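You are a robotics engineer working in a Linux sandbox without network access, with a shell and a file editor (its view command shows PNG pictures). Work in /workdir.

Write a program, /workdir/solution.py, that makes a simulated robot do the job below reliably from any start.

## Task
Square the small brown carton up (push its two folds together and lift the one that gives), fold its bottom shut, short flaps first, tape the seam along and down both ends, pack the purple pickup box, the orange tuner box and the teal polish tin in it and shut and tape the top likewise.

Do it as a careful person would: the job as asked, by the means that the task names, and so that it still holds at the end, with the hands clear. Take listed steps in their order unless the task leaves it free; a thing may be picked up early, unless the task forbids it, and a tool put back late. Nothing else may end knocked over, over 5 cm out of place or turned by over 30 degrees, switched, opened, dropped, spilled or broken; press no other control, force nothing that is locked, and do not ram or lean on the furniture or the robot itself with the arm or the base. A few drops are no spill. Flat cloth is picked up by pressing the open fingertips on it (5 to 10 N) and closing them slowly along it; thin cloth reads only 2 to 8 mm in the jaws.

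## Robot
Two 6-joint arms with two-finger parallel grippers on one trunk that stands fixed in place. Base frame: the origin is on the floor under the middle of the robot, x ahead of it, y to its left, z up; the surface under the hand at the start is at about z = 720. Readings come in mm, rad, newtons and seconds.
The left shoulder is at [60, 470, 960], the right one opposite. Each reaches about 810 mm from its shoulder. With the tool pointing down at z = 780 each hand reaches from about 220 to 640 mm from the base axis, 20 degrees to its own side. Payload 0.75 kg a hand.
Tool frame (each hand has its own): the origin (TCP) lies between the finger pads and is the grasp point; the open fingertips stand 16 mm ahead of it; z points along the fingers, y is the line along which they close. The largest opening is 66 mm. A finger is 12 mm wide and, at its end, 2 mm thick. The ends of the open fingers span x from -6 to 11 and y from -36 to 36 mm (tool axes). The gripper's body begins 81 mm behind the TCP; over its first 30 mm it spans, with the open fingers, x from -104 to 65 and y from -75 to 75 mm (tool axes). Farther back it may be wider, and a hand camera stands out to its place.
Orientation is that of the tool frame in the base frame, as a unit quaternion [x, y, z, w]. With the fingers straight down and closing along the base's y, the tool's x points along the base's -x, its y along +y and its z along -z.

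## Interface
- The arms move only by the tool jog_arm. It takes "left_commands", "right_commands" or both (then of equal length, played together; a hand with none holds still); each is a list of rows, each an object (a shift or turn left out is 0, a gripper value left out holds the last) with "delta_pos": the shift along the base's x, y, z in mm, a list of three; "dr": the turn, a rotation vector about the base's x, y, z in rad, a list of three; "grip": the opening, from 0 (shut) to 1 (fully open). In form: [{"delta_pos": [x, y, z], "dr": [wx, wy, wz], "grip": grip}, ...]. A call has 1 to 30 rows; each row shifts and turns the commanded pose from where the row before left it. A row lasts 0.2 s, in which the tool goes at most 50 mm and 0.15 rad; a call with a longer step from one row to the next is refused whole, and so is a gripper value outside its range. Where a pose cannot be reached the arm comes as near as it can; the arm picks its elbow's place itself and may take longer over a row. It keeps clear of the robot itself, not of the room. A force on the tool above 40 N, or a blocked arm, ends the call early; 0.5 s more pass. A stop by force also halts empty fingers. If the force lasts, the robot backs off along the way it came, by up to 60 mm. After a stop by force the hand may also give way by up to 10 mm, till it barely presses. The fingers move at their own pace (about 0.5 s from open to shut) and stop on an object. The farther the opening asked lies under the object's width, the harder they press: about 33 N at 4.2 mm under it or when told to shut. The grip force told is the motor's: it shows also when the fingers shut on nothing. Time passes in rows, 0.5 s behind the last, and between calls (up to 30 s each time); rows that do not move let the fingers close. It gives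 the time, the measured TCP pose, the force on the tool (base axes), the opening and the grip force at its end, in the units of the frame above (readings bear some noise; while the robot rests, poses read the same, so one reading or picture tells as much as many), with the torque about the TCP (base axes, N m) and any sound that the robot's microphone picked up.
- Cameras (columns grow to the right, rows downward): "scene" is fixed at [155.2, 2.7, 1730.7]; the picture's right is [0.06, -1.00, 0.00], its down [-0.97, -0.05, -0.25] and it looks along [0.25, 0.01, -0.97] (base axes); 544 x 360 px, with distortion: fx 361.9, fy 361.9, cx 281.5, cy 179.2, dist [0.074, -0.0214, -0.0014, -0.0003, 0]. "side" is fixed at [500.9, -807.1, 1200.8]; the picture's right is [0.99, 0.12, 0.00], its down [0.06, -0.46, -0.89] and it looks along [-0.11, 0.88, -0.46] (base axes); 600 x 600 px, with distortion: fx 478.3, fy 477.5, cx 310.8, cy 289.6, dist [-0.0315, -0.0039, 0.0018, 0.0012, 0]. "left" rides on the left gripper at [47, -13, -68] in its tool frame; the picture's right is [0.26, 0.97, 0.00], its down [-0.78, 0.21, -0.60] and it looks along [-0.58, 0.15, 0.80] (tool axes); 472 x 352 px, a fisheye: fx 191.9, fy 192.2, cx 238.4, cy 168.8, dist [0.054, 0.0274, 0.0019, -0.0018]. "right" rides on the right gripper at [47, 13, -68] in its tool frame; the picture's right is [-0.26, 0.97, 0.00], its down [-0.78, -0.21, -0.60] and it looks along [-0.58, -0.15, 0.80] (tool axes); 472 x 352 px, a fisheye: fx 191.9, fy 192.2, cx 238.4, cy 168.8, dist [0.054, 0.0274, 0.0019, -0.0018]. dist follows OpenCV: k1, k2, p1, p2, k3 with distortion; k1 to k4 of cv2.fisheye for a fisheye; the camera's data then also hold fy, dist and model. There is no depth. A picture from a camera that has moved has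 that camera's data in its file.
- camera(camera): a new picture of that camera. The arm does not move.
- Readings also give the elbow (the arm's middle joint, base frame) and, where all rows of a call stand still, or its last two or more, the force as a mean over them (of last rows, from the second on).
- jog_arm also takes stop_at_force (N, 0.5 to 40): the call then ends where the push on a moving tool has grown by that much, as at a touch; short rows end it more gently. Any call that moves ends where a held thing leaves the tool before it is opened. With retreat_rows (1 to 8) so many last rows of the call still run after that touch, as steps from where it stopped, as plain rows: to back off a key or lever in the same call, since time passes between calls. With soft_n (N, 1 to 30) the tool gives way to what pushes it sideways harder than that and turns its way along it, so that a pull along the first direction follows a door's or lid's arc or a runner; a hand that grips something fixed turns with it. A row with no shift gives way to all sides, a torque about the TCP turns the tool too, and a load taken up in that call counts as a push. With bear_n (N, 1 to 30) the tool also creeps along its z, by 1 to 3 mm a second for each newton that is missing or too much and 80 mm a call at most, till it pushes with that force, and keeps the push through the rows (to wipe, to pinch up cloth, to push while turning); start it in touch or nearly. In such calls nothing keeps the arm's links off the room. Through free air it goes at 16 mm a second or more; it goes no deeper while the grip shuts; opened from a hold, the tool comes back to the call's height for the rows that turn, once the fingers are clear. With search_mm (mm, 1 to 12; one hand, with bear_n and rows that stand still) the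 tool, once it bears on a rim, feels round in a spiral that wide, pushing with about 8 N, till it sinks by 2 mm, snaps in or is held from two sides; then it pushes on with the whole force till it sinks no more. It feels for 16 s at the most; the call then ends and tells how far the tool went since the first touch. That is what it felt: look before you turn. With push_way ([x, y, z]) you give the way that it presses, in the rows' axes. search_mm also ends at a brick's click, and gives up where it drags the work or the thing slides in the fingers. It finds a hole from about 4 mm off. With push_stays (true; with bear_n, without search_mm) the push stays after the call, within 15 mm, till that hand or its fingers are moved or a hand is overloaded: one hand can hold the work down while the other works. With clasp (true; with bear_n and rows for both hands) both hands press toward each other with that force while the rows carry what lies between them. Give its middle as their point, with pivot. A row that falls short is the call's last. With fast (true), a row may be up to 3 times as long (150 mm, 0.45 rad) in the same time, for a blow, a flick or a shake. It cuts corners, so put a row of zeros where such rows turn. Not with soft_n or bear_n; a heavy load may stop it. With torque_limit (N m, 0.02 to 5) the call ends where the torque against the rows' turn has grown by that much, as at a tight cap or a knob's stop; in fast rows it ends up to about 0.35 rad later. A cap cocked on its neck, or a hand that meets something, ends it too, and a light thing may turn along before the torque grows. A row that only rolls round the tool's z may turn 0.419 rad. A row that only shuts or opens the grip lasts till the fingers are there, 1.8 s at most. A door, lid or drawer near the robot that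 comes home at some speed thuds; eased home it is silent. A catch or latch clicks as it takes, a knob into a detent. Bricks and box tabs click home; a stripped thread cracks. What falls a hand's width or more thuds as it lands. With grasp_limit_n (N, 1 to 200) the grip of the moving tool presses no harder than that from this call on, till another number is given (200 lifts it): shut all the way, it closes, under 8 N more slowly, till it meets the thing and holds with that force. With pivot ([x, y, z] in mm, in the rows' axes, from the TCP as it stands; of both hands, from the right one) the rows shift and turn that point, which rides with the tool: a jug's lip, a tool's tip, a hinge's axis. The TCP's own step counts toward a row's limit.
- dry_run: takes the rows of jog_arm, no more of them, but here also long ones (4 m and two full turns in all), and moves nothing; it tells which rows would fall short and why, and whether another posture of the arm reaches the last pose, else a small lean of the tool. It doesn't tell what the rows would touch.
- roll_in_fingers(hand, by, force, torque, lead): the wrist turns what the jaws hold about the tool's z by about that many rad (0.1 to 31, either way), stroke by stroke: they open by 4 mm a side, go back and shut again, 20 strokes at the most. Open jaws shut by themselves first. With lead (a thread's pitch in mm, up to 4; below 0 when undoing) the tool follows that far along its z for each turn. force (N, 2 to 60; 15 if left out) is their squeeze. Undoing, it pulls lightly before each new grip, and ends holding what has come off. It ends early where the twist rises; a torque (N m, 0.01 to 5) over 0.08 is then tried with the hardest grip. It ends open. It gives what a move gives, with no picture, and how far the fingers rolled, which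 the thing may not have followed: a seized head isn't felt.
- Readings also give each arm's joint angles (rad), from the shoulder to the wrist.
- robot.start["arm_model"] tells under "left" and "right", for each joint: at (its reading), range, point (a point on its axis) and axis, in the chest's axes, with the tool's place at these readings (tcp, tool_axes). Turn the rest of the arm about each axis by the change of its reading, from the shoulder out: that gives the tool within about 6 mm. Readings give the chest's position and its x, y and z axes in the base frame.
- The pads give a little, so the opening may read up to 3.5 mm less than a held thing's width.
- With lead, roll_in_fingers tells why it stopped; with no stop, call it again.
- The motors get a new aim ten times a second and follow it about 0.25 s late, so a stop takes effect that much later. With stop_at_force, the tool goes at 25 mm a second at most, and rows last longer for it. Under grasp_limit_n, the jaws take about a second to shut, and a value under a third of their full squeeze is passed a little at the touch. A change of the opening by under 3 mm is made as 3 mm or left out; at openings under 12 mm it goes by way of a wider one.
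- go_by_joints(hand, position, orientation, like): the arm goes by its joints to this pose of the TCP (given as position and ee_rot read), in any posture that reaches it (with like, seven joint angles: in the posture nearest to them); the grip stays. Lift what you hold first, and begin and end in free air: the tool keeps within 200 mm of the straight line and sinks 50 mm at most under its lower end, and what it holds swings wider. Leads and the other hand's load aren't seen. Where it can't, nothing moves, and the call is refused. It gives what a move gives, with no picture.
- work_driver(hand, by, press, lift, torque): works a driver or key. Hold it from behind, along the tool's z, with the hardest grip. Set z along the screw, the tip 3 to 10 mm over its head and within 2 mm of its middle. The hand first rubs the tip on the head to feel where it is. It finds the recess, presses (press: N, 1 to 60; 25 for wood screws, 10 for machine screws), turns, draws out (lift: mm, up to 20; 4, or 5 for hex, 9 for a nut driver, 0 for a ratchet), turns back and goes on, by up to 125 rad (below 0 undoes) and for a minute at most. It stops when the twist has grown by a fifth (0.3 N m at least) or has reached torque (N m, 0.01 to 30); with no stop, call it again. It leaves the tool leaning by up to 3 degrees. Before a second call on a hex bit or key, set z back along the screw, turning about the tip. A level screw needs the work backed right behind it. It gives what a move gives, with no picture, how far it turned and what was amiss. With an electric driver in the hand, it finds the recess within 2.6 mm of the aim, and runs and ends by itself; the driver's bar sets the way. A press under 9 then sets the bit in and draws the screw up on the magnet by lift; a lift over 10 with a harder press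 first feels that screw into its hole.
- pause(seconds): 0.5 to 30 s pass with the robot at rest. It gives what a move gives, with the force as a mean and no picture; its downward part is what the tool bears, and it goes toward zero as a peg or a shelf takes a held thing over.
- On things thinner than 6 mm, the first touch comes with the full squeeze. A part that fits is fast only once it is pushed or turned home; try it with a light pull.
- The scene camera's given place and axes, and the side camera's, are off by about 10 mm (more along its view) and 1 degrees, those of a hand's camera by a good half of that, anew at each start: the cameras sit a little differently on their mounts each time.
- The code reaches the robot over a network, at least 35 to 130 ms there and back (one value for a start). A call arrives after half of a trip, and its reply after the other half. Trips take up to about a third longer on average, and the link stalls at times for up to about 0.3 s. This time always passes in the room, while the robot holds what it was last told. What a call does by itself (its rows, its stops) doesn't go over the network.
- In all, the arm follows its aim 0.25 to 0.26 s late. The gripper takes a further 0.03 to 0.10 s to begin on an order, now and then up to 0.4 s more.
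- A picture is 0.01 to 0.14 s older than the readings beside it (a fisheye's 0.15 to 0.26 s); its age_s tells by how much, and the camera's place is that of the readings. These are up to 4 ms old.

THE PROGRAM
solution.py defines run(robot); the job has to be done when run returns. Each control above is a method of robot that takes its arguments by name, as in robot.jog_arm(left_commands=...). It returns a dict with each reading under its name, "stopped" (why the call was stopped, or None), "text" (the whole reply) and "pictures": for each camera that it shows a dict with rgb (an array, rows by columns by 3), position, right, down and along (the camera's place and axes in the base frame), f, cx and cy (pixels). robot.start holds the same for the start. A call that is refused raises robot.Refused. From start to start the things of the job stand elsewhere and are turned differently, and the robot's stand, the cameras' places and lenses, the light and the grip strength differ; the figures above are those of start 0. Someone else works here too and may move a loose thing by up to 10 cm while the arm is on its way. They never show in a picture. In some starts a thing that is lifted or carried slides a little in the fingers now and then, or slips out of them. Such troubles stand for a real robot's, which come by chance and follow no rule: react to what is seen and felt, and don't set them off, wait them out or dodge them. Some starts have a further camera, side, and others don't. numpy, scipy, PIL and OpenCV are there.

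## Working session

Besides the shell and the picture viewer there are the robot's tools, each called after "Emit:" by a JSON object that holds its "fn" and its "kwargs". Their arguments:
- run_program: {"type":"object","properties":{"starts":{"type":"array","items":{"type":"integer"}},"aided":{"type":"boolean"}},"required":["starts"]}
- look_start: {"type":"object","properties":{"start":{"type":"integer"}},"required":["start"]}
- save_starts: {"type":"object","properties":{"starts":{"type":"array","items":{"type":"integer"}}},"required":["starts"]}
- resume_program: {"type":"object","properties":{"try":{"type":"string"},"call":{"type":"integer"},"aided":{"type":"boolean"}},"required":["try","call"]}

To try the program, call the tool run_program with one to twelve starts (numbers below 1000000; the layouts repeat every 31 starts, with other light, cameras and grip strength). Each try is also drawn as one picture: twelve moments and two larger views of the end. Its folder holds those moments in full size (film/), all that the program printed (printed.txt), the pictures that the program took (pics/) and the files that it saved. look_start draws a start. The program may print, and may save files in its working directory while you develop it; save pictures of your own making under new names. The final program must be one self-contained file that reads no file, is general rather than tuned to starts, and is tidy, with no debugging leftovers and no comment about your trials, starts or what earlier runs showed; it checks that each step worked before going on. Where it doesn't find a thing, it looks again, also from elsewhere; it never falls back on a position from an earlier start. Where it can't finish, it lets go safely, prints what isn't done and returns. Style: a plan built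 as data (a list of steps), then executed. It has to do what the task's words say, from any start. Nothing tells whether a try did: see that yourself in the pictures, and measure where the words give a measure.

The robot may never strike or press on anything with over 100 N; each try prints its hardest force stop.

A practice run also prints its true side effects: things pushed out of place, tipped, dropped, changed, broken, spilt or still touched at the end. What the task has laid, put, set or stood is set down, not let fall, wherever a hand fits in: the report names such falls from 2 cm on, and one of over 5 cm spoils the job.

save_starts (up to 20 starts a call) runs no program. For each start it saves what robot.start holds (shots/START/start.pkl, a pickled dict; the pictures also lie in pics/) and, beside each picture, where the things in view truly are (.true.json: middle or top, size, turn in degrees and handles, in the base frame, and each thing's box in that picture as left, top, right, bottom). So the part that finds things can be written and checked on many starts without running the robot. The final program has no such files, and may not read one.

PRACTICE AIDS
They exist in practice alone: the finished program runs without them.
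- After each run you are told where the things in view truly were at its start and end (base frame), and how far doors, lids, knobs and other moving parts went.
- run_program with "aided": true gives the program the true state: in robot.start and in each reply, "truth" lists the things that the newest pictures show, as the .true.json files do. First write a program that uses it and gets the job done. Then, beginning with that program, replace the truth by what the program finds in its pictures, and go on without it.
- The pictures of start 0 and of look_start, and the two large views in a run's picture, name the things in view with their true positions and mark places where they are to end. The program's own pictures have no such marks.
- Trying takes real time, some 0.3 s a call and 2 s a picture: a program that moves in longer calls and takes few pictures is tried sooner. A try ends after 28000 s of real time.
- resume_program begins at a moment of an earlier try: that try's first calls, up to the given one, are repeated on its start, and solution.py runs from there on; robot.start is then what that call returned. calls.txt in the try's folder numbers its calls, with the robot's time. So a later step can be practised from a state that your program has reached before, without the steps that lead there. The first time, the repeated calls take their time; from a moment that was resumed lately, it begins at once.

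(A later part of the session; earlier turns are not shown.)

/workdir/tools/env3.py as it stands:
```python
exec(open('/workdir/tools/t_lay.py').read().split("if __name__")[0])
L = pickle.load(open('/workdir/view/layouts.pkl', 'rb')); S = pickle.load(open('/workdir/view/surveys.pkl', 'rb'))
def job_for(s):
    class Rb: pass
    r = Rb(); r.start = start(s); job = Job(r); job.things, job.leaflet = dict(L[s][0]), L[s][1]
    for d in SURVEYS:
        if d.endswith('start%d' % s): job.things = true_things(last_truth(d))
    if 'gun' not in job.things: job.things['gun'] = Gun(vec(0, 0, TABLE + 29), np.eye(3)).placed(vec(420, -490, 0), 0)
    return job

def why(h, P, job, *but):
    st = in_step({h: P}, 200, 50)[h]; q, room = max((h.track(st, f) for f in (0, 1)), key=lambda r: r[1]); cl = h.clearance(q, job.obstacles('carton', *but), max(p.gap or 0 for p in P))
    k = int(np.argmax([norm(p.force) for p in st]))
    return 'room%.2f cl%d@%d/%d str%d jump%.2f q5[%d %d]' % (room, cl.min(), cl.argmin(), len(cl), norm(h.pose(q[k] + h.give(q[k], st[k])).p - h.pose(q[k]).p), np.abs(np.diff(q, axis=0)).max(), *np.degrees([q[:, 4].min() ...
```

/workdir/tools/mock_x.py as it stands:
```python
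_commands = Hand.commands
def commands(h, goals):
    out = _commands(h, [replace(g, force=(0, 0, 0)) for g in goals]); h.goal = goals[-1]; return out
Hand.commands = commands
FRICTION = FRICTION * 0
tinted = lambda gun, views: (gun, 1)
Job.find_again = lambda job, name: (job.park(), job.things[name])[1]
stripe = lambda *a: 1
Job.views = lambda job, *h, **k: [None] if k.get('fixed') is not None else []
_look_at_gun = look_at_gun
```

```bash
cd /workdir; cat src/i_tape.py; cat src/z_dev.py | head -80; cat tools/log.sh tools/sum.sh
```

```text
# ---------------------------------------------------------------------------------------------------------------------
# Taping. The gun runs from the right end to the left one, held from the near side.
# ---------------------------------------------------------------------------------------------------------------------
TAPING = (388, -148, -49)
PITCH, STEEP = 40, 56
ON_TOP, ON_END = 11.5, LONG / 2 + CARD + 12

# Stages of the roller: along the seam, above the flaps, the gun's lean ahead, and the push ahead and down.
READY = [(-190, 50, -10), (-150, 22, -15)]
FIRST_END = [(-140, -56, -15), (-ON_END - 4, -56, -15), (-ON_END, -56, -15, 8), (-ON_END, -20, -15, 8), (-ON_END, 2, -12, 5),
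             (-118, 14, -9, 2), (-110, 20, -6, 1)]
FIRST_HALF = [(-100, ON_TOP, -4, 1, 6), (-60, ON_TOP, 0, 2, 6), (-12, ON_TOP, 0, 2, 6), (-12, ON_TOP, 0, 0, 5)]
SECOND_HALF = [(40, ON_TOP, 10, 2, 6), (70, ON_TOP, 28, 2, 6), (88, ON_TOP, 45, 1, 6), (104, ON_TOP, 53, 1, 5)]
CORNER = [(114, 10, 53, 1, 2), (130, 0, 53, 1), (130, -8, 53, 1)]
SECOND_END = [(ON_END, -8, 54, -3), (ON_END, -8, 54, -8), (ON_END, -35, 54, -8, 1), (ON_END, -62, 48, -8, 1)]
CUT = [(ON_END, -62, 41, -7), (ON_END, -61, 34, -7), (ON_END + 3, -60, 26, -6)]
AWAY = [(160, -50, 25), (160, 60, 20)]


def held_gun(pitch):
    """The gun in the tool's axes, pitched so far toward the fingertips."""
    axes = np.column_stack([vec(cosd(pitch), 0, sind(pitch)), -Y, vec(sind(pitch), 0, -cosd(pitch))])
    return Gun(-axes @ Gun.GRIP, axes)


def twisted(held, R, force, sign=1):
    """The held gun as it prises the jaws apart under its weight and a push of the roller."""
    moment = np.cross(held.point(*Gun.ROLL), R.T @ -Z * held.weight) + np.cross(held.point(*Gun.ROLLER), R.T @ -force)
    angle = sign * np.sign(moment[2]) * np.interp(abs(moment[2]), (0, 300, 600, 1100, 2000), (0, 1.5, 8, 15, 18))
    return held.moved(np.r_[np.zeros(3), held.axes[2] * angle - Y * sign * abs(angle) / 6])


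def rolling(carton, held, along, height, lean, ahead=0, down=0):
    travel = -carton.axes[:, 0]
    u, w = -Z * cosd(lean) - travel * sind(lean), Z * sind(lean) - travel * cosd(lean)
    axes, force = np.column_stack([u, w, np.cross(u, w)]), travel * ahead - Z * down
    gun = twisted(held, axes @ held.axes.T, force)
    return Pose.touching(carton.middle + Z * (LONG_HINGE + CARD / 2 + height) + travel * along, axes @ gun.axes.T,
                         gun.point(*Gun.ROLLER), None, force)


def lifting(gun, pitch, twist):
    """The hand's way down to the handle, and up with it while the roller's end stays on the table."""
    def raised(steep):
        axes = flat @ turn(Y, steep)
        return Pose(gun.point(*Gun.GRIP) + (flat - axes) @ vec(199, 0, -21), axes @ held_gun(min(steep, pitch)).axes.T)

    flat = turn(Z, twist) @ gun.axes
    return [replace(raised(0) + Z * 110, gap=52), *map(raised, (0, 12, 24, 36, 46, STEEP))]


def carrying(low, ready, held, sense):
    """From the gun's home to the carton, keeping it so steep that it does not pivot in the fingers."""
    before, after = (azimuth(pose.R @ held.axes[:, 2]) for pose in (low, ready))
    whole, hub = (after - before) % 360 - 360 * (sense < 0), ready.p - vec(0, 70, 0)
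    start = low + Z * 80
    return [replace(start.turned(Z, whole * share, start.p), p=start.p + (hub - start.p) * (share, share, share ** 0.5))
            for share in np.linspace(0, 1, 7)] + [ready]


def fetching(job, gun, held, twist, sense):
    lift = lifting(gun, 90 - np.degrees(np.arccos(held.axes[2, 0])), twist)
    return lift, carrying(lift[-1], rolling(job.carton, held, *READY[0]), held, sense)


def best_fetch(job, gun, held, limit=16):
    """The twist of the hand against the handle, and the sense in which the wrist then rolls."""
    def cost(choice):
        path = sum(fetching(job, gun, held, *choice), [])
        room = job.right.track(in_step({job.right: path}, 200, 50)[job.right], False)[1]
        return lack(room, 0.09) + abs(choice[0]) / 30

    return min(product(range(-limit, limit + 1, 2), (1, -1)), key=cost)


def holding_down(carton, along, aside, stance, gap):
    """The left hand's way onto the shut flaps, so far along the seam and toward the far side."""
    travel = -carton.axes[:, 0]
    point = carton.middle + Z * (LONG_HINGE + CARD / 2) + travel * along + np.cross(travel, Z) * aside
    pose = Pose.touching(point, aim(carton.yaw + stance[0], *stance[1:]), TIP_LOW, gap)
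    return [pose + Z * (25 if aside else 62), replace(pose, force=-Z * 6), replace(pose, force=-Z * 18)]


def take_gun(job):
    """Lift the handle in a light grip till the gun has its pitch, then hold it fast and bring it to the carton."""
    hand, held, gun = job.right, held_gun(PITCH), job.things['gun']
    twist, sense = best_fetch(job, gun, held)
    job.reach(hand, sum(fetching(job, gun, held, twist, sense), []), 'gun')
    twist += gun.yaw - job.check('gun', hand).yaw
    (_, grip, *lift), carry = fetching(job, job.things['gun'], held, twist, sense)
    job.settle({hand: grip + Z * 8}, speed=70)
    job.feel(hand, grip + -Z * 5)
    job.move({hand: grip}, speed=20)
    job.grasp(hand, 'gun', 14, 30, 15)
    rg(job, 'grasped %s %s' % (twist, sense))
    del job.things['gun']
    hand.held = held
    job.settle({hand: lift}, speed=60, spin=15)
    rg(job, 'raised')
    job.grasp(hand, 'gun', 14, 30)
    job.move({hand: carry}, spin=30)
    rg(job, 'ready')


def put_gun_back(job):
    hand, travel = job.right, -job.carton.axes[:, 0]
    (above, flat, *lift, raised), carry = fetching(job, job.gun_home, hand.held, *best_fetch(job, job.gun_home, hand.held, 20))
    over = carry[-1] + travel * ((hand.goal.point(hand.held.point(*Gun.ROLLER)) - carry[-1].point()) @ travel)
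    nearest = min(range(len(carry)), key=lambda k: norm(turn_between(carry[k].R, hand.goal.R)))
    job.move({hand: [over] * (nearest >= len(carry) - 2) + [*carry[nearest::-1], raised + Z * 10]}, spin=30)
    job.settle({hand: raised + Z * 3}, speed=30)
    rg(job, 'over home')
    job.grip({hand: 0}, grasp_limit_n=15)
    job.move({hand: lift[::-1]}, speed=50, spin=14)
    hand.held = None
    job.settle({hand: flat + Z * 3}, speed=25)
    rg(job, 'down')
    job.let_go(hand, 52)
    job.things['gun'] = job.gun_home
    job.move({hand: above}, speed=90)


def look_at_gun(job, *hands):
    """See how the gun sits in the right hand while it hangs free."""
    hand, views = job.right, job.views(*hands, fixed=['scene'])
    for view in views[1:]:
        view.leave_out(job.carton.faces()[:4].reshape(-1, 3), 2)
    gun, share = tinted(twisted(hand.held, hand.at.R, np.zeros(3)).carried(hand.at), views)
    job.noted('gun', gun, Fit(0, share, 0, 0, 0))
    if share < 0.5:
        raise Trouble('the gun does not sit in the hand as it should')
    hand.held = twisted(gun.within(hand.at), hand.at.R, np.zeros(3), -1)


def hold_down(job, along, aside, stances, gap, stages):
    """Press the left fingers on the flaps, clear of the right hand and the gun at the stages."""
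    left, right = job.hands
    busy = right.track([rolling(job.carton, right.held, *stage) for stage in stages], False)[0]
    boxes = job.obstacles('carton') + [box for q in busy for box in right.boxes(q)]
    stance = min(stances, key=lambda stance: round(strain(left, holding_down(job.carton, along, aside, stance, gap), boxes)[0], 1))
    job.reach(left, holding_down(job.carton, along, aside, stance, gap), 'carton')
    above, *press = holding_down(job.carton if aside else job.check('carton', left), along, aside, stance, gap)
    job.settle({left: above})
    job.move({left: press}, speed=35)
    sh(job, 'held %s' % (stance,), left)
    job.things['carton'] = job.carton.bent(90, 90, 90, 90)


def roll(job, stages, speed=30, move=Job.move):
    for stage in stages:
        move(job, {job.right: rolling(job.carton, job.right.held, *stage)}, speed=speed, spin=14)
        rg(job, stage)


def tape_first_half(job):
    left = job.left
    hold_down(job, 40, 0, [(0, 42), (0, 38), (0, 47)], JAWS, FIRST_HALF[-1:])
    roll(job, READY[1:], 80, Job.settle)
    job.check('carton', left)
    look_at_gun(job, left)
    roll(job, FIRST_END[:1], 60, Job.settle)
    roll(job, FIRST_END[1:] + FIRST_HALF)


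def tape_second_half(job):
    left = job.left
    job.release(left)
    job.shift({left: Z * 30 - job.carton.axes[:, 0] * 25}, speed=60)
    job.shift({left: np.cross(Z, job.carton.axes[:, 0]) * 110}, speed=90)
    hold_down(job, 10, 53, product((-45, -55, -35), (54, 48, 60), (-45, 0)), 0, FIRST_HALF[-1:] + SECOND_HALF + CUT[:1])
    roll(job, SECOND_HALF + CORNER)
    look_at_gun(job)
    roll(job, CORNER[-1:], move=Job.settle)
    roll(job, SECOND_END)
    roll(job, CUT)
    roll(job, AWAY, 70)
    job.release(left)
    job.shift({left: Z * 60})
    job.park(left)


def stripe(view, start, end, across):
    """The share of the way from start to end on which a band of strong colour stands out from the card beside it."""
    offsets = np.arange(-62, 63, 2.0)
    pixels = view.camera.pixel(np.linspace(start, end, 12)[:, None] + offsets[:, None] * across)
    strength = sample(view.redness + view.yellowness, pixels)
    contrast = max((np.median(strength[:, abs(offsets - middle) < 16], 1) - np.median(strength[:, abs(offsets - middle) > 32], 1)
                    for middle in range(-16, 17, 4)), key=np.mean)
    log('  stripe', view.name, (contrast * 100).round())
    return np.mean(contrast > 0.15)


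def taped(job):
    """Whether the flaps stay flat, and tape shows along the seam and down both ends."""
    carton = job.carton
    if min(carton.bends[carton.upper_end, [FRONT, BACK]]) < 78:
        return False
    top, along, across = carton.middle + Z * LONG_HINGE, carton.axes[:, 0], np.cross(Z, carton.axes[:, 0])
    shares = [stripe(job.views(fixed=['scene'])[0], top - along * 96, top + along * 96, across)]
    for hand in job.hands:
        job.reach(hand, [replace(from_end(carton, hand, (0, 48), -90, 70, 30), gap=JAWS)])
        edge = top - along * hand.side * (LONG / 2 + CARD)
        shares.append(stripe(job.views(hand, fixed=())[0], edge - Z * 8, edge - Z * 38, across))
    return min(shares) > 0.8


def tape(job):
    if taped(job):
        return
    bring(job, *TAPING)
    job.find_again('gun')
    take_gun(job)
    tape_first_half(job)
    tape_second_half(job)
    put_gun_back(job)
    job.find_again('gun')
    job.see('carton', job.carton, job.carton.bent(52, 87, 52, 87))
    if not taped(job):
        raise Trouble('the tape does not hold the seam and both ends')


# ===== development harness =====
import builtins, glob, io, os, pickle, time, traceback
np.set_printoptions(precision=1, suppress=True, linewidth=200)
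def log(*a):
    t = ' '.join(str(np.round(x, 1)) if isinstance(x, (float, np.floating)) else str(x) for x in a)
    t = re.sub(r'\s+', ' ', t).replace('[ ', '[').replace(' ]', ']'); t = re.sub(r'\.([\] ])', r'\1', t).replace('-0 ', '0 ').replace('-0]', '0]')
    with open('log.txt', 'a') as f: builtins.print(SPY.n, t, file=f)
print = log
class _P(pickle.Pickler):
    def persistent_id(s, o):
        if isinstance(o, Spy): return 'robot'
        if isinstance(o, type) and globals().get(o.__name__) is o: return o.__name__
class _U(pickle.Unpickler):
    def persistent_load(s, i): return globals().get('SPY') if i == 'robot' else globals()[i]
def dumps(o): f = io.BytesIO(); _P(f).dump(o); return f.getvalue()
def loads(b): return _U(io.BytesIO(b)).load()
class Spy:
    def __init__(s, robot): s.r, s.n, s.truth, s.start, s.Refused, s.job, s.shots = robot, 0, {}, robot.start, robot.Refused, None, []; s.take(robot.start)
    def take(s, r):
        for t in r.get('truth') or []:
            k = t['name'].replace('small brown ', ''); old = s.truth.get(k)
            if old and 'centre' in t and not k.startswith(('carton', 'red')) and norm(vec(*t['centre']) - old['centre']) > 12 and not any(h.holds for h in s.job.hands): s.moved = getattr(s, 'moved', []) + [(s.n, k)]
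            s.truth[k] = dict(t, n=s.n)
    def __getattr__(s, name):
        if name not in ('jog_arm', 'camera', 'pause', 'go_by_joints'): raise AttributeError(name)
        def call(**k):
            try: r = getattr(s.r, name)(**k)
            except s.Refused as e: s.n += 1; log('  REFUSED', name, str(e)[:150]); raise
            s.n += 1; s.take(r)
            extra = [l for l in r['text'].split('\n') if l and not l.startswith(('clock', 'left_', 'right_', 'chest', 'left joints', 'right joints', 'stops so far', 'stopped in'))]
            if name != 'camera' and (extra or r['stopped'] and 'as was asked' not in r['stopped']): log('  !', (r['stopped'] or '')[:110], ' '.join(extra)[:160])
            if name == 'camera' and s.job:
                pickle.dump((r['pictures'][k['camera']], s.truth, dumps(s.job.hands)), open('s%04d_%s.pkl' % (s.n, k['camera']), 'wb'))
            return r
        return call
NAMES = {'carton': 'carton', 'board': 'order board', 'purple box': 'purple pickup box', 'orange box': 'orange tuner box', 'tin': 'teal polish tin', 'gun': 'red tape gun'}
def true_carton(T, shear=90, still=False):
    ALL = T
    T = {k[7:]: t for k, t in T.items() if k.startswith('carton ') and 'pivot' in t}
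    n = max(t.get('n', 0) for t in T.values()); T = {k: t for k, t in T.items() if t.get('n', 0) == n or still}
    th = [180 - t['now'] if k == 'back wall' else t['now'] for k, t in T.items() if k.endswith('wall')]
    m = Carton(vec(0, 0, 0), np.eye(3), th[0] if th else shear, np.zeros((2, 4))); A, B = [], []; g = m.slant; o = np.cross(g, Z)
    for k, t in T.items():
        w = k.split()
        if w[1] == 'wall': p, ax = m.at(*{'right': (1, -1), 'back': (1, 1), 'left': (-1, 1)}[w[0]]), Z
        else:
            e = 1 if w[1] == 'bottom' else -1; m.bends[(e + 1) // 2, ['front', 'right', 'back', 'left'].index(w[0])] = t['now']
            p, ax = {'front': (m.at(0, -1, e * 50.5) - Y * 1.7, -X), 'back': (m.at(0, 1, e * 50.5) + Y * 1.7, X), 'right': (m.at(1, 0, e * 47) + o * 1.7, -g), 'left': (m.at(-1, 0, e * 47) - o * 1.7, g)}[w[0]]; ax = ax * e
        A += [p - ax * 30, p + ax * 30]; B += [vec(*t['pivot']) - vec(*t['axis']) * 30, vec(*t['pivot']) + vec(*t['axis']) * 30]
    A, B = np.array(A), np.array(B)
    if np.linalg.svd(A - A.mean(0))[1][1] < 10: return true_carton(ALL, shear, True) if not still else m
    R = Rotation.align_vectors(B - B.mean(0), A - A.mean(0))[0].as_matrix()
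    if abs(R[2, 2]) > 0.7 and R[:, 0] @ heading(-55) < 0: return Carton(B.mean(0) - R @ A.mean(0), R * (-1, -1, 1), m.shear, np.roll(m.bends, 2, 1))
    return Carton(B.mean(0) - R @ A.mean(0), R, m.shear, m.bends)
def true_things(t):
    out = {'carton': true_carton(t, still=True)}
    for k, o in {**goods(), 'board': Block(vec(0, 0, TABLE + 4.5), np.eye(3), vec(150, 290, 9), 'any'), 'gun': Gun(vec(0, 0, TABLE + 29), np.eye(3))}.items():
        if NAMES[k] in t: out[k] = o.placed(vec(*t[NAMES[k]]['centre']), t[NAMES[k]]['yaw'])
    return out

def gauge(job, p=None):
    if not hasattr(job, 'shift0'):
        T = true_things(SPY.truth); ks = [k for k in ('carton', 'board') if k in T]; job.shift0 = np.mean([(job.things[k].middle - T[k].middle) * (1, 1, 0) for k in ks[:1]], 0)
    return job.shift0
def truth_of(job, name):
    if name == 'carton': t = true_carton(SPY.truth, job.carton.shear)
    else:
        T = SPY.truth[NAMES[name]]; t = job.things[name].placed(vec(*T['centre']), T['yaw']); t.middle[2] = T['centre'][2]; t.tilt = T['tilt']
    t.middle = t.middle + getattr(job, 'shift0', 0); return t
def told(c):
    tip = np.degrees(np.arccos(np.abs(c.axes[2]).max()))
    return 'C%s d%.0f%s th%.0f%s' % (c.middle.round().astype(int), c.yaw, ' tip%.0f' % tip if tip > 1.5 else '', c.shear, ''.join(' %s%s' % (n, b.round().astype(int)) for n, b in zip('TB', c.bends) if np.abs(b).max() > 2.5 and b.min() < 87))
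def sh(job, tag='', *hands):
    log(tag, *['%s e%s f%s%s' % (h.name[0], (h.at.p - h.goal.p).round(), h.force.round(), ' o%.0f' % h.gap if h.gap < 65 else '') for h in hands], told(truth_of(job, 'carton')) if SPY.truth else '')
def rs(job, tag):
    if not SPY.truth: return
    c = truth_of(job, 'carton'); way = unit(at_height(job.carton.axes[:, 0], 0)); F = np.array([way, Z]); o = []
    P = [c.at(a, b) for a in (-1, 1) for b in (-1, 1)]; pair = max((P[0], P[3]), (P[1], P[2]), key=lambda p: norm(p[0] - p[1]) * (1 if c.shear < 90 else -1)); pair = sorted(pair, key=lambda p: p @ way)
#!/bin/bash
# logs of the newest run (all starts); optional: first step to show
cd /workdir; N=$(ls runs | tail -1 | cut -d_ -f1)
for R in runs/${N}_*; do echo "# $R"; if [ -n "$1" ]; then sed -n "/ == $1 /,\$p" $R/log.txt; grep -q " == $1 " $R/log.txt || tail -3 $R/log.txt; else cat $R/log.txt; fi | cut -c1-${2:-260}; done
#!/bin/bash
# short account of the newest run (or run $1): troubles with the lines before them
cd /workdir; N=${1:-$(ls runs | tail -1 | cut -d_ -f1)}
for R in runs/${N}_*; do echo "# $R"; grep -E -B${B:-0} "TROUBLE|FAILED|REFUSED|== end|snap|thud|stopped|^[0-9]+ (letting|[a-z ]+: )" $R/log.txt | grep -v "^--" | grep -v "  ! heard: snap$" | cut -c1-${W:-230}; done
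```

```bash
cd /workdir; sed -n 81,132p src/z_dev.py; ls runs | tail -14
```

```text
    for h, p in zip(job.hands, pair): o += [h.name[0], 'tip%s e%s f%s' % ((F @ (h.at.point(TIP_HIGH) - p)).round(), (F @ h.miss).round(), (F @ h.force).round())]
    log(tag, *o, 'z', np.sort([p[2] - TABLE for p in P])[:2].round(), 'near %.0f' % (pair[0][2] - TABLE), 'th%.0f' % c.shear, 'x%.0f' % (job.left.miss @ np.cross(Z, way)))
def gun_true(t, guess):
    from scipy.optimize import least_squares
    c = vec(*t['centre']); hv = vec(*t['handles'][0]) - c
    def res(r):
        R = guess @ rotation(r); u = R[:, 0]
        return np.r_[R @ vec(-93.8, -18.2, 0) - hv, np.degrees(np.arccos(np.clip(R[2, 2], -1, 1))) - t['tilt'], 2 * np.hypot(u[0], u[1]) * wrap(azimuth(u) - t['yaw']), (np.abs(R[2]) @ vec(307, 125, 58) - np.diff(t['foot_top_z'])) / 2, r / 100]
    return Gun(c, guess @ rotation(least_squares(res, np.zeros(3)).x))
def true_gun(job):
    h = job.right; g = gun_true(SPY.truth['red tape gun'], (h.held.carried(h.at) if h.held else job.things.get('gun', job.gun_home)).axes); return replace(g, middle=g.middle + job.shift0)
def rg(job, tag):
    if not SPY.truth: return log(tag)
    h = job.right; g = true_gun(job); c = truth_of(job, 'carton'); T = -at_height(c.axes[:, 0], 0); F = np.array([T, np.cross(T, Z), Z]); r = F @ (g.point(*Gun.ROLLER) - c.middle - Z * 52.3); G = g.within(h.at)
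    e = turn_between(held_gun(PITCH).axes, G.axes) @ G.axes
    log(re.sub(r'\.\d+|,', '', str(tag)), 'R%s L%.0f t%.0f y%.0f' % (r.round(), np.degrees(np.arctan2(-g.axes[:, 0] @ T, -g.axes[2, 0])), np.degrees(g.axes[2, 2]), np.degrees(g.axes[:, 2] @ T)), 'in', (G.point(*Gun.GRIP) @ G.axes).round(), e.round(), 'e%s f%s o%.0f' % ((F @ h.miss).round(), (F @ h.force).round(), h.gap), 'C%s d%.0f' % (c.middle[:2].round(), c.yaw), c.bends[c.upper_end, ::2].round() if c.bends[c.upper_end, ::2].min() < 88 else '')
def ri(job, tag, h, name):
    if not SPY.truth: return log(tag)
    t = SPY.truth[NAMES[name]]; c = truth_of(job, 'carton'); m = vec(*t['centre']) + job.shift0; F = turn(Z, c.yaw)
    log(tag, h.name[0], 'e%s f%s o%.0f' % (h.miss.round(), h.force.round(), h.gap), 'in', (h.at.R.T @ (m - h.at.p)).round(), 'C', ((m - c.middle) @ F).round()[:2], 'z', t['foot_top_z'], 'tilt', t['tilt'], 'dy%.0f' % wrap(t['yaw'] - azimuth(h.at.R[:, 1]) + 90, 180), 'C%s d%.0f' % (c.middle[:2].round(), c.yaw), '' if t['n'] == SPY.n else 'old')
def noted(job, name, found, result):
    if not SPY.truth or name != 'carton' and NAMES[name] not in SPY.truth: return log('  look', name, 'm%.2f n%d' % (result.match, result.count), told(found) if name == 'carton' else found.middle.round())
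    if not hasattr(job, 'shift0'): return
    if name == 'gun' and job.right.held:
        t = true_gun(job); return log('  look gun m%.2f n%d' % (result.match, result.count), 'roller err', ((found.point(*Gun.ROLLER) - t.point(*Gun.ROLLER)) @ t.axes).round(), (turn_between(t.axes, found.axes) @ t.axes).round())
    t = truth_of(job, name); e = np.r_[(found.middle - t.middle)[:2], 0 if name == 'tin' else wrap(found.yaw - t.yaw, 180)]
    log('  look', name[:6], 'm%.2f n%d' % (result.match, result.count), 'err', e.round(), *(('th%.0f' % (found.shear - t.shear), '' if t.lying else (found.bends - t.bends)[t.upper_end].round(), told(t)) if name == 'carton' else ()))
Job.noted = noted
def noted_trouble(job, e):
    log('TROUBLE', [(f.name, f.lineno) for f in traceback.extract_tb(e.__traceback__)[1:5]], getattr(SPY, 'moved', '')); job.views(*job.hands); sh(job, '', *job.hands)
Job.noted_trouble = noted_trouble
def run(robot):
    global SPY
    SPY = Spy(robot); job = SPY.job = Job(SPY); first = 0; marks = {}
    for f in glob.glob('/workdir/runs/%s/marks.pkl' % globals().get('RESUME', 'none')):
        for n, (k, blob, truth) in pickle.load(open(f, 'rb')).items():
            old = loads(blob)
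            if abs(old.reply['clock'] - robot.start['clock']) < 3 and all(norm(h.reading.p - g.reading.p) < 1 for h, g in zip(old.hands, job.hands)) and n:
                SPY.n, first, SPY.job, SPY.truth = n, k, old, {**truth, **{k: dict(t, n=n) for k, t in SPY.truth.items()}}; marks = {m: v for m, v in pickle.load(open(f, 'rb')).items() if m <= n}; log('resumed', f, k)
    job = SPY.job
    try:
        for k, (what, do, *arguments) in list(enumerate(PLAN))[first:globals().get('LAST')]:
            job.reply = {key: v for key, v in job.reply.items() if key != 'pictures'}; marks[SPY.n] = (k, dumps(job), dict(SPY.truth)); pickle.dump(marks, open('marks.pkl', 'wb'))
            t0 = time.process_time(); log('==', k, what, 't%d' % job.reply['clock'])
            if not globals().get('RETRY'): do(job, *arguments)
            elif not attempt(job, what, do, *arguments): raise Trouble('gave up')
            if k == 0 and SPY.truth:
                T = true_things(SPY.truth); gauge(job); log('  gauge', job.shift0, *[n[0] + str(np.r_[(t.middle - T[n].middle - job.shift0)[:2], 0 if n == 'tin' else wrap(t.yaw - T[n].yaw, 180)].round()) for n, t in job.things.items() if n in T])
        job.reply = {key: v for key, v in job.reply.items() if key != 'pictures'}; marks[SPY.n] = (k + 1, dumps(job), dict(SPY.truth)); pickle.dump(marks, open('marks.pkl', 'wb'))
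        log('== end t%d cpu%d' % (job.reply['clock'], time.process_time()), getattr(SPY, 'moved', ''))
    except Exception as e:
        log('FAILED', repr(e) if isinstance(e, Trouble) else traceback.format_exc()[-500:], [(f.name, f.lineno) for f in traceback.extract_tb(e.__traceback__)[2:5]], getattr(SPY, 'moved', '')); job.views(*job.hands); sh(job, '', *job.hands)
071_start0
072_start0
073_start0
074_start0
075_start0
076_start32
076_start36
076_start38
076_start40
076_start48
076_start53
077_start36
077_start38
077_start53
```

```bash
cd /workdir; sed -n '/ == 5 /,$p' runs/076_start32*/log.txt | cut -c1-210 | head -80
```

```text
232 == 5 tape the bottom t458
236  look carton m0.58 n196 err [-1 -3 0] th0 [1 -1 2 2] C[392 -131 841] d-70 th89 B[52 87 52 87]
240 near l e[1 -1 0] f[-3 3 1] o40 r e[-2 1 -3] f[-2 -1 1] o40 C[391 -132 841] d-70 th89 B[51 87 52 87]
241 shoved l e[-1 -3 -1] f[3 -1 0] o40 r e[-4 4 -3] f[-2 -3 1] o40 C[382 -147 842] d-49 th87 B[51 89 51 89]
247  look carton m0.52 n272 err [0 -1 0] th1 [-1 -2 52 87] C[380 -146 841] d-49 th87 B[51 89 0 0]
251  look gun m0.36 n261 err [-3 5 -2]
257  look gun m0.51 n328 err [-2 4 -1]
264 grasped 5 1 R[-415 -91 -145] L90 t57 y0 in [6 0 -6] [2 -41 -7] e[3 -3 6] f[-1 2 0] o23 C[380 -146] d-49 [51 51]
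267 raised R[-420 -47 -154] L21 t35 y-22 in [11 0 -6] [0 -5 -1] e[1 -1 -1] f[-1 0 2] o22 C[380 -146] d-49 [51 51]
270 ready R[-187 21 29] L-10 t-7 y2 in [14 -3 4] [0 8 0] e[0 -1 -6] f[-4 4 -3] o22 C[380 -146] d-49 [51 51]
275  look carton m0.57 n437 err [0 -1 0] th1 [0 2 1 -2] C[380 -146 841] d-49 th87 B[51 89 51 89]
279 held (0, 42) l e[-4 0 -1] f[2 -3 22] C[380 -145 841] d-49 th87
281 (-150 22 -15) R[-144 21 8] L-15 t-7 y2 in [15 -3 5] [0 8 0] e[2 0 0] f[-1 1 -6] o22 C[380 -145] d-49 
285  look carton m0.57 n227 err [0 -1 0] th1 [0 0 0 0] C[380 -145 841] d-49 th87
288  look gun m0.54 n0 roller err [1 1 2] [-1 0 1]
290 (-140 -56 -15) R[-142 -1 -58] L-16 t1 y1 in [15 -3 4] [0 8 0] e[-1 1 -1] f[0 1 -3] o22 C[380 -145] d-49 
291 (-124 -56 -15) R[-126 -3 -59] L-17 t1 y0 in [15 -3 4] [-1 8 0] e[-1 -2 -2] f[-3 4 -4] o22 C[380 -145] d-49 
292 (-120 -56 -15 8) R[-118 -2 -59] L-17 t2 y2 in [16 -4 5] [-8 5 11] e[3 3 0] f[-10 4 -4] o25 C[380 -145] d-49 
293  ! heard: rip
293 (-120 -20 -15 8) R[-118 -10 -25] L-17 t2 y-2 in [18 -4 5] [-12 3 12] e[7 3 0] f[-7 1 -7] o26 C[380 -145] d-49 
294  ! heard: rip
294 (-120 2 -12 5) R[-121 -10 -6] L-11 t3 y-4 in [17 -4 4] [-10 4 12] e[19 5 2] f[-3 1 -6] o26 C[380 -145] d-49 
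295 (-118 14 -9 2) R[-120 6 4] L-8 t-2 y-2 in [18 -4 6] [-4 10 6] e[14 3 1] f[0 1 -6] o23 C[380 -145] d-49 
296 (-110 20 -6 1) R[-110 7 11] L-6 t-2 y-1 in [20 -4 7] [-3 11 2] e[5 2 -1] f[-2 5 -3] o22 C[380 -145] d-49 
297 (-100 11 -4 1 6) R[-120 -3 -7] L-1 t-1 y-4 in [18 -4 7] [-3 11 2] e[-12 -7 -11] f[-3 4 -3] o22 C[380 -145] d-49 
298 (-60 11 0 2 6) R[-120 -3 -10] L10 t0 y-2 in [19 -5 6] [-1 11 8] e[-35 -10 -14] f[-8 5 -2] o24 C[380 -145] d-49 
299 (-12 11 0 2 6) R[-120 -31 -2] L20 t11 y-16 in [20 -5 5] [-14 3 14] e[-54 -10 -14] f[-10 4 -3] o28 C[380 -145] d-50 
300 (-12 11 0 0 5) R[-121 -31 -1] L20 t11 y-16 in [21 -5 6] [-15 3 15] e[-50 -9 -12] f[-7 2 -3] o28 C[380 -145] d-50 
304  ! heard: snap
307 held (-55, 60, -45) l e[-4 9 -43] f[1 1 0] o2 C[307 -121 855] d101 tip18 th87 T[0 8 0 0] B[37 89 48 88]
308 (40 11 10 2 6) R[131 -24 14] L-35 t27 y35 in [27 -5 9] [-10 -15 11] e[29 -12 -11] f[10 -1 -6] o24 C[298 -101] d91 [35 54]
309 (70 11 28 2 6) R[14 100 15] L-34 t31 y16 in [34 -3 10] [-2 -26 -4] e[-11 16 -14] f[4 2 -6] o20 C[300 -112] d96 [36 52]
310 (88 11 45 1 6) R[11 104 12] L-49 t26 y9 in [33 -4 10] [-3 -27 -2] e[-1 6 -12] f[5 1 -2] o20 C[300 -112] d96 [36 51]
311 (104 11 53 1 5) R[5 111 10] L-57 t23 y7 in [33 -4 10] [-3 -27 -2] e[0 5 -12] f[6 1 -4] o19 C[300 -110] d95 [35 51]
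312 (114 10 53 1 2) R[-4 113 11] L-57 t22 y7 in [33 -4 10] [-3 -27 -2] e[-3 3 -9] f[5 0 -5] o20 C[299 -110] d95 [35 51]
313 (130 0 53 1) R[-11 113 12] L-59 t22 y8 in [32 -4 10] [-3 -26 -2] e[0 -2 0] f[6 1 -5] o20 C[299 -110] d95 [35 51]
314 (130 -8 53 1) R[-8 113 11] L-60 t22 y8 in [32 -4 10] [-3 -27 -2] e[1 -2 5] f[-2 0 0] o20 C[299 -110] d95 [35 51]
315  look gun m0.64 n0 roller err [-6 16 -14] [5 3 3]
318 (130 -8 53 1) R[-20 125 7] L-60 t24 y10 in [32 -4 9] [-4 -58 -1] e[0 0 2] f[0 1 1] o19 C[299 -108] d94 [35 51]
319 (120 -8 54 -3) R[8 93 16] L-68 t20 y8 in [32 -4 10] [-3 -57 -3] e[10 -9 -5] f[-4 0 -5] o19 C[299 -109] d95 [35 51]
320 (120 -8 54 -8) R[28 70 35] L-75 t19 y6 in [30 -3 11] [-3 -57 -3] e[29 -26 3] f[-4 -1 -5] o19 C[299 -109] d95 [35 51]
321 (120 -35 54 -8 1) R[30 74 19] L-77 t19 y4 in [31 -3 10] [-3 -58 -3] e[34 -28 13] f[-1 1 0] o19 C[299 -109] d95 [35 51]
322 (120 -62 48 -8 1) R[38 91 11] L-78 t22 y0 in [31 -3 11] [-4 -64 -2] e[37 -29 17] f[-5 2 -1] o19 C[300 -110] d95 [36 50]
323 (120 -62 41 -7) R[42 87 13] L-72 t24 y3 in [32 -3 12] [-4 -64 -1] e[34 -28 16] f[-4 2 -2] o19 C[301 -111] d96 [36 50]
324 (120 -61 34 -7) R[43 87 12] L-66 t27 y4 in [32 -4 11] [-3 -65 -2] e[36 -28 14] f[-4 3 0] o19 C[303 -114] d97 [37 50]
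325 (123 -60 26 -6) R[47 85 14] L-59 t30 y8 in [31 -4 12] [-4 -64 -2] e[35 -29 16] f[-3 3 3] o19 C[307 -113] d98 [39 50]
326 (160 -50 25) R[-27 157 -3] L-44 t37 y16 in [33 -5 10] [-5 -65 0] e[3 0 -7] f[4 1 -2] o19 C[304 -110] d96 [35 50]
327 (160 60 20) R[-62 97 56] L-25 t21 y29 in [33 -5 9] [-4 -44 -2] e[1 -1 -12] f[0 0 -6] o19 C[303 -111] d96 [35 50]
331  ! right hand out of reach, approached as far as the arm can: row 9 (row 9: the arm can't take that pose from this posture; short by 5.0 mm and 0.017 rad)
331 tape the bottom: a pose was out of reach
331 TROUBLE [('tape', 1935), ('put_gun_back', 1830), ('move', 358), ('send', 353)] 
336  l e[-2 2 8] f[2 1 1] r e[0 0 0] f[3 2 -4] o19 C[325 -86 793] d92 th90 B[35 87 50 0]
339  ! right hand out of reach, approached as far as the arm can: row 2 (row 2: the arm can't take that pose from this posture; short by 17.0 mm and 0.035 rad)
339 letting go: a pose was out of reach
343  ! right hand out of reach, approached as far as the arm can: row 17 (row 17: joint 5 at its end (1 is at the shoulder); short by 3.0 mm and 0.105 rad)
343 letting go: a pose was out of reach
345  ! right hand out of reach, approached as far as the arm can: row 1 (row 1: joint 5 at its end (1 is at the shoulder); short by 3.0 mm and 0.017 rad)
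345 letting go: a pose was out of reach
346  ! heard: thud
348  look carton m0.20 n204 err [16 -42 39] th-2 C[324 -87 793] d92 th90 B[0 0 50 0]
348  look carton m0.36 n204 err [-53 0 2] th-3 C[324 -87 793] d92 th90 B[0 0 50 0]
348 tape the bottom: the carton is not where or as it should be
348 TROUBLE [('see', 1266)] 
353  l e[-1 0 14] f[-1 0 -2] r e[-6 -1 17] f[1 0 0] C[324 -87 793] d92 th90 B[0 0 50 0]
360 over home R[501 70 -97] L-90 t57 y0 in [-144 -215 -160] [64 -58 -77] e[0 1 1] f[1 5 -1] o66 C[324 -86] d92 [0 2]
364 down R[501 70 -97] L-90 t57 y0 in [-154 -112 -3] [33 -29 -89] e[1 -1 0] f[0 2 1] o0 C[324 -86] d92 [1 0]
371  look carton m0.20 n209 err [18 -37 52] th-3 C[325 -87 793] d92 th90 B[0 0 50 0]
371  look carton m0.31 n204 err [-40 0 3] th-4 C[325 -87 793] d92 th90 B[0 0 50 0]
371 tape the bottom: the carton is not where or as it should be
371 TROUBLE [('see', 1266)] 
376  l e[0 0 6] f[1 0 0] r e[-5 1 12] f[1 0 -2] C[325 -87 793] d92 th90 B[0 0 50 0]
380  look carton m0.17 n194 err [93 -55 38] th-1 C[325 -87 793] d92 th90 B[0 0 50 0]
380  look carton m0.32 n204 err [-39 1 4] th-4 C[325 -87 793] d92 th90 B[0 0 50 0]
380 tape the bottom: the carton is not where or as it should be
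380 TROUBLE [('see', 1266)] 
385  l e[3 1 8] f[-1 0 -2] r e[-5 0 16] f[1 -1 0] C[325 -87 793] d92 th90 B[0 0 50 0]
387 FAILED Trouble('gave up') [] 
392  l e[2 2 6] f[-2 -1 -2] r e[-5 0 16] f[0 -1 2] C[325 -87 793] d92 th90 B[0 0 50 0]
```

```bash
cd /workdir; sed -n '/ == 5 /,$p' runs/076_start40*/log.txt | cut -c1-190 | sed -n '8,52p'
```

```text
282 grasped 15 1 R[-370 -185 -145] L90 t57 y0 in [9 2 -4] [4 -41 -12] e[4 -3 4] f[-2 0 0] o26 C[382 -147] d-47 [50 51]
283 raised R[-362 -118 -153] L21 t34 y-25 in [14 1 2] [0 -3 0] e[0 -1 1] f[2 -1 -3] o22 C[382 -147] d-47 [50 51]
286 ready R[-184 -12 32] L-12 t5 y-1 in [13 1 -6] [0 -4 -1] e[3 -3 -6] f[-3 4 -2] o22 C[382 -147] d-47 [50 51]
291  look carton m0.51 n456 err [0 -1 0] th0 [7 1 -1 -3] C[382 -147 841] d-47 th87 B[50 89 51 89]
295 held (0, 42) l e[-2 1 1] f[4 -7 20] o65 C[381 -146 841] d-48 th87
298 (-150 22 -15) R[-145 -9 11] L-17 t4 y-3 in [13 0 -5] [-2 -4 -1] e[0 1 0] f[0 1 -3] o22 C[381 -147] d-48 
302  look carton m0.55 n223 err [1 -1 0] th0 [0 0 0 0] C[381 -146 841] d-48 th87
305  look gun m0.84 n0 roller err [-2 4 -1] [2 1 1]
308 (-140 -56 -15) R[-137 -3 -59] L-17 t1 y-3 in [13 0 -5] [-3 -4 -1] e[-1 0 -2] f[-3 3 -5] o22 C[381 -146] d-48 
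309 (-124 -56 -15) R[-119 -2 -61] L-17 t2 y-1 in [13 0 -4] [-1 -4 -1] e[1 0 -3] f[-3 4 -5] o22 C[381 -146] d-48 
310 (-120 -56 -15 8) R[-120 -6 -62] L-16 t2 y-1 in [15 -1 -4] [-10 -8 12] e[0 1 -2] f[-10 3 -5] o26 C[381 -146] d-47 
311  ! heard: rip
311 (-120 -20 -15 8) R[-120 -9 -26] L-16 t3 y-2 in [16 -1 -4] [-11 -9 13] e[5 2 1] f[-7 1 -7] o26 C[381 -145] d-47 
312  ! heard: rip
312 (-120 2 -12 5) R[-119 -10 -6] L-11 t3 y-5 in [15 -1 -4] [-11 -9 12] e[19 5 3] f[-3 1 -6] o26 C[381 -145] d-47 
313 (-118 14 -9 2) R[-115 12 4] L-9 t-2 y0 in [19 0 -2] [-3 0 2] e[7 4 1] f[-2 2 -5] o23 C[381 -145] d-47 
314 (-110 20 -6 1) R[-112 15 8] L-6 t-3 y1 in [19 0 -2] [0 0 1] e[2 3 -2] f[-3 3 -2] o22 C[381 -145] d-47 
315 (-100 11 -4 1 6) R[-120 3 -13] L-1 t-2 y-3 in [19 0 -1] [-2 1 1] e[-15 -9 -14] f[-3 3 -3] o22 C[381 -145] d-47 
316 (-60 11 0 2 6) R[-120 -1 -12] L11 t0 y-3 in [19 -1 -1] [-2 0 7] e[-34 -10 -13] f[-8 3 -4] o24 C[381 -145] d-47 
317 (-12 11 0 2 6) R[-123 -28 -6] L22 t10 y-14 in [20 0 0] [-15 -7 14] e[-51 -12 -15] f[-10 4 -5] o27 C[381 -145] d-47 
318 (-12 11 0 0 5) R[-121 -27 -6] L22 t10 y-15 in [20 0 1] [-15 -7 14] e[-46 -11 -14] f[-6 3 -5] o27 C[381 -145] d-47 
326 held (-55, 60, -45) l e[-4 0 1] f[5 -7 25] o0 C[378 -42 841] d-63 th87 B[53 90 90 90]
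327 (40 11 10 2 6) R[-125 -47 -9] L21 t3 y-17 in [24 1 3] [-4 -3 8] e[-37 3 -10] f[-9 -1 -4] o23 C[378 -42] d-63 [50 90]
328  ! heard: snap
328 (70 11 28 2 6) R[-1 -112 -20] L18 t9 y-12 in [25 4 5] [-3 -11 -6] e[14 -11 -16] f[-3 -2 -5] o22 C[378 -42] d-63 [53 90]
329 (88 11 45 1 6) R[5 -112 -30] L35 t7 y-11 in [26 5 6] [-4 -11 -5] e[10 -9 -20] f[-3 -2 -4] o22 C[378 -42] d-63 [53 90]
330 (104 11 53 1 5) R[14 -114 -30] L43 t7 y-11 in [26 5 6] [-4 -11 -5] e[10 -6 -20] f[-2 -1 -4] o22 C[378 -42] d-63 [53 90]
331 (114 10 53 1 2) R[10 -113 -15] L47 t8 y-11 in [26 5 7] [-4 -11 -5] e[5 -1 -9] f[-5 -1 -4] o22 C[378 -42] d-63 [53 90]
332 (130 0 53 1) R[21 -113 -15] L49 t8 y-12 in [25 4 6] [-4 -10 -5] e[3 1 -2] f[-5 -1 -4] o22 C[378 -42] d-63 [53 90]
333 (130 -8 53 1) R[20 -114 -24] L50 t9 y-13 in [25 4 7] [-5 -10 -5] e[2 1 -2] f[0 1 -3] o22 C[378 -42] d-63 [53 90]
334  look gun m0.90 n0 roller err [-3 9 -8] [6 0 1]
337 (130 -8 53 1) R[32 -105 -20] L50 t6 y-13 in [26 5 6] [-3 -15 -5] e[-1 0 1] f[6 1 -5] o22 C[378 -42] d-63 [53 90]
338 (120 -8 54 -3) R[-18 -97 11] L63 t10 y-11 in [27 4 5] [-2 -19 -6] e[-21 9 10] f[3 1 -5] o22 C[378 -42] d-63 [53 90]
339 (120 -8 54 -8) R[-47 -73 31] L70 t12 y-14 in [27 5 6] [-2 -15 -6] e[-45 16 19] f[4 3 -6] o22 C[378 -42] d-63 [53 90]
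340 (120 -35 54 -8 1) R[-50 -92 15] L72 t12 y-8 in [26 4 5] [0 -21 -5] e[-46 16 25] f[1 -1 -1] o22 C[378 -42] d-63 [56 90]
341 (120 -62 48 -8 1) R[-64 -100 8] L74 t13 y-4 in [25 3 4] [1 -26 -2] e[-53 21 32] f[4 2 -2] o22 C[378 -42] d-63 [53 90]
342 (120 -62 41 -7) R[-68 -99 7] L68 t13 y-6 in [26 3 4] [2 -27 -1] e[-49 22 32] f[6 1 -1] o22 C[378 -42] d-63 [53 90]
343 (120 -61 34 -7) R[-77 -99 8] L62 t14 y-7 in [25 3 3] [1 -28 -1] e[-54 24 33] f[5 1 0] o22 C[378 -42] d-63 [53 90]
344 (123 -60 26 -6) R[-80 -99 7] L54 t15 y-9 in [26 3 3] [1 -29 0] e[-53 26 35] f[6 1 4] o22 C[378 -42] d-63 [53 90]
345 (160 -50 25) R[55 -114 -47] L25 t7 y-13 in [26 3 5] [0 -17 -3] e[-6 3 8] f[-3 0 -4] o22 C[378 -42] d-63 [53 90]
346 (160 60 20) R[55 -111 60] L20 t7 y-13 in [26 5 4] [0 -17 -4] e[-8 4 4] f[0 1 -6] o22 C[378 -42] d-63 [53 90]
355 over home R[-472 -133 -154] L24 t36 y-21 in [30 2 7] [2 -16 -3] e[-1 0 -1] f[0 -1 3] o22 C[358 -40] d-50 [53 0]
359 down R[-444 -158 -147] L86 t57 y-1 in [28 1 2] [0 -40 0] e[0 1 -1] f[0 -1 0] o22 C[358 -40] d-50 [0 0]
367  look gun m0.71 n136 err [-5 1 -1]
369  look carton m0.29 n201 err [57 -67 -1] th1 [37 1 90 90] C[358 -40 841] d-50 th87 B[53 89 0 0]
```

```bash
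cd /workdir; sed -n '1,22p' runs/076_start36*/log.txt | cut -c1-200; echo; sed -n '1,8p' runs/076_start48*/log.txt | cut -c1-200; cat tools/mock.py | head -60
```

```text
0 == 0 look round and calibrate t0
48  gauge [1.5 5.8 0] c[0 0 0] b[-2 -2 0] p[-2 0 0] o[-2 0 0] t[-3 -1 0] g[-2 -1 0]
48 == 1 square the carton up t103
48  best [490 -152.5 -85] 1.6 now 21.4
51  look carton m0.62 n170 err [0 0 0] th0 C[322 -197 726] d-76 th2
58 slid to [375 -190 726] -76 r e[-1 4 0] f[-6 2 20] o65 C[376 -185 726] d-76 th2
63  look carton m0.73 n219 err [0 -1 0] th0 C[376 -186 726] d-76 th2
67  look carton m0.71 n165 err [0 -2 0] th0 C[376 -186 726] d-76 th2
76 slid to [375 -185 726] -84 l e[2 1 0] f[-6 10 14] r e[-1 0 0] f[3 0 0] C[377 -182 726] d-85 th2
82  look carton m0.72 n208 err [-1 -1 0] th0 C[375 -182 726] d-86 th2
85  look carton m0.70 n177 err [-1 -1 0] th0 C[375 -182 726] d-86 th2
92 slid to [490 -152 726] -85 r e[-2 4 0] f[-2 3 13] C[485 -149 726] d-85 th2
97  look carton m0.70 n208 err [-1 0 0] th0 C[484 -150 726] d-85 th2
104  look carton m0.67 n340 err [-1 0 0] th0 C[484 -150 726] d-85 th2
111 down [0 0 0.2] [0 0 1.1] l e[0 0 0] f[0 0 -1] o40 r e[1 -1 -1] f[4 0 -3] o40 C[484 -150 726] d-85 th2
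112 ramp l e[1 -1 -1] f[3 -3 18] o40 r e[2 -2 0] f[-1 -1 0] o40 C[484 -142 726] d-85 th2
113 ramp l e[1 -1 0] f[-2 2 11] o40 r e[2 2 1] f[0 -4 -1] o40 C[483 -141 726] d-85 th2
114 ramp l e[1 -1 0] f[-3 10 6] o40 r e[2 0 1] f[-2 -11 2] o40 C[482 -141 726] d-85 th2
115 ramp l e[2 -1 0] f[0 14 10] o39 r e[3 0 0] f[-2 -20 4] o40 C[482 -140 726] d-85 th2
116 ramp l e[2 -1 0] f[1 13 10] o39 r e[3 0 0] f[-3 -19 4] o40 C[482 -140 726] d-85 th2
117 th14 l e[2 -1 0] f[-3 14 6] o39 r e[2 -1 -2] f[4 -16 -1] o40 C[482 -139 739] d-85 th12
118 th38 l e[1 -1 -1] f[1 2 16] o40 r e[5 -4 -2] f[0 -7 0] o40 C[483 -128 766] d-85 th36

0 == 0 look round and calibrate t0
48  gauge [9.4 3.2 0] c[0 0 -1] b[2 -1 -1] p[1 0 -1] o[1 -2 -1] t[0 -2 0] g[-8 6 -9]
48 == 1 square the carton up t101
48  best [418.8 -183.1 -94.4] 0.3 now 447.6
48 square the carton up: the left hand has no room for its next move
48 TROUBLE [('square_up', 1462), ('lay_out', 1452), ('drag', 1414), ('reach', 1228)] 
53  l e[6 13 13] f[0 -1 0] r e[6 -5 13] f[0 -1 0] C[362 -148 726] d129 th2
56  look carton m0.65 n341 err [0 0 -1] th0 C[362 -148 726] d129 th2
"""Kinematic smoke test of the whole plan, without vision: mock.py [-v] [-a step] starts..."""
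exec(open('/workdir/tools/env3.py').read())
import traceback
V = '-v' in sys.argv
FIRST, LAST = int(os.environ.get('A', 1)), int(os.environ.get('B', 99))
_b, _t = standing_carton(*WORK, BOTTOM), standing_carton(*WORK, TOP)
STATES = {3: _b.sheared(76), 4: _b.bent(0, 60, 0, 60), 5: _b.bent(52, 87, 52, 87).moved([8, 5, -8]), 6: standing_carton(*TAPING, BOTTOM).bent(90, 90, 90, 90), 7: standing_carton(*TURNING, TOP), 10: _t, 12: _t.bent(52, 87, 52, 87)}
def log(*a):
    if V: print('   ', *a)
def sh(job, tag='', *h): log(tag)
rg = ri = sh
class Mock:
    class Refused(Exception): pass
    def __init__(s, r):
        s.start = r; s.H = {n: Hand(n) for n in ('left', 'right')}; s.t = 0; s.n = 0; s.worst = (99, ''); s.what = ''
        for h in s.H.values(): h.read(r); h.cmd = h.pose(h.joints)
    def line(s): return [f.lineno for f in traceback.extract_stack() if re.search('/src/[g-y]', f.filename)][-1:].__repr__()
    def reply(s):
        s.n += 1; o = {'text': '', 'stopped': None, 'clock': s.t}
        for n, h in s.H.items(): o.update({n + '_position': h.cmd.p, n + '_ee_rot': Rotation.from_matrix(h.cmd.R).as_quat(), n + '_joint angles': np.insert(h.joints, 2, 0), n + '_ft_force': np.zeros(3), n + '_opening': h.gap})
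        return o
    def jog_arm(s, **k):
        rows = {n: k[n + '_commands'] for n in s.H if n + '_commands' in k}
        for i in range(len(next(iter(rows.values())))):
            s.t += 0.2
            for n in rows:
                h, row = s.H[n], rows[n][i]; assert norm(vec(*row['delta_pos'])) <= 50 and norm(vec(*row['dr'])) <= 0.15 and len(rows[n]) <= 30
                h.cmd = Pose(h.cmd.p + row['delta_pos'], rotation(np.degrees(row['dr'])) @ h.cmd.R); q = h.joints_near(h.cmd, h.joints)
                bad = norm(h.pose(q).p - h.cmd.p) > 1 or (q < LOWEST).any() or (q > HIGHEST).any()
                if bad or np.abs(q - h.joints).max() > 0.9: s.faults.add((s.what, n, 'LIMIT' if bad else 'jump', s.line()))
                h.joints = q; h.gap = row.get('grip', h.gap / JAWS) * JAWS
        s.t += 0.6; return s.reply()
    def pause(s, seconds): s.t += seconds; return s.reply()
    def go_by_joints(s, hand, position, orientation, like):
        h = s.H[hand]; h.joints = np.delete(like, 2); h.cmd = h.pose(h.joints); s.t += 3; return s.reply()
_move = Rig.move
def move(job, goals, speed=150, spin=35, **o):
    rows = in_step({h: [h.goal, *(p if isinstance(p, list) else [p])] for h, p in goals.items()}, 150, 35); q = {h: h.joints for h in job.hands}; M = job.robot
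    for i in range(len(next(iter(rows.values())))):
        for h in rows: q[h] = h.joints_near(rows[h][i], q[h])
        for h in rows:
            gap = rows[h][i].gap if rows[h][i].gap is not None else h.gap
            for k, boxes in (('plate', []), ('hands', job.other(h).boxes(q[job.other(h)])[2:]), ('things', job.obstacles('carton', 'board', *getattr(job, 'exempt', ())))):
                c = h.clearance(q[h][None], boxes, gap)[0]
                if c < 3: key = (M.what, h.name[0], k, M.line()); M.near[key] = min(M.near.get(key, 9), int(c)); break
    return _move(job, goals, speed, spin, **o)
Rig.move = move
Job.views = lambda job, *h, **k: []
def look(job, name, views, guesses=(), *a, **k):
    if guesses: job.things[name] = guesses[0]
    return True
Job.look = look
def touch(job, hand, way, expected, *a, **k): job.shift({hand: way * expected}); hand.halt(); return True
Job.touch = touch
def grasp(job, hand, what, least, most, force=200): job.grip({hand: (least + most) / 2}); hand.holds = what
Job.grasp = grasp
if os.path.exists('/workdir/tools/mock_x.py'): exec(open('/workdir/tools/mock_x.py').read())
for s in [int(a) for a in sys.argv[1:] if a.isdigit()] or range(31):
    job = job_for(s); job.robot = M = Mock(job.robot.start); M.faults = set(); M.near = {}; job.gun_home = job.things['gun']; t0 = time.time(); ts = []
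    try:
```

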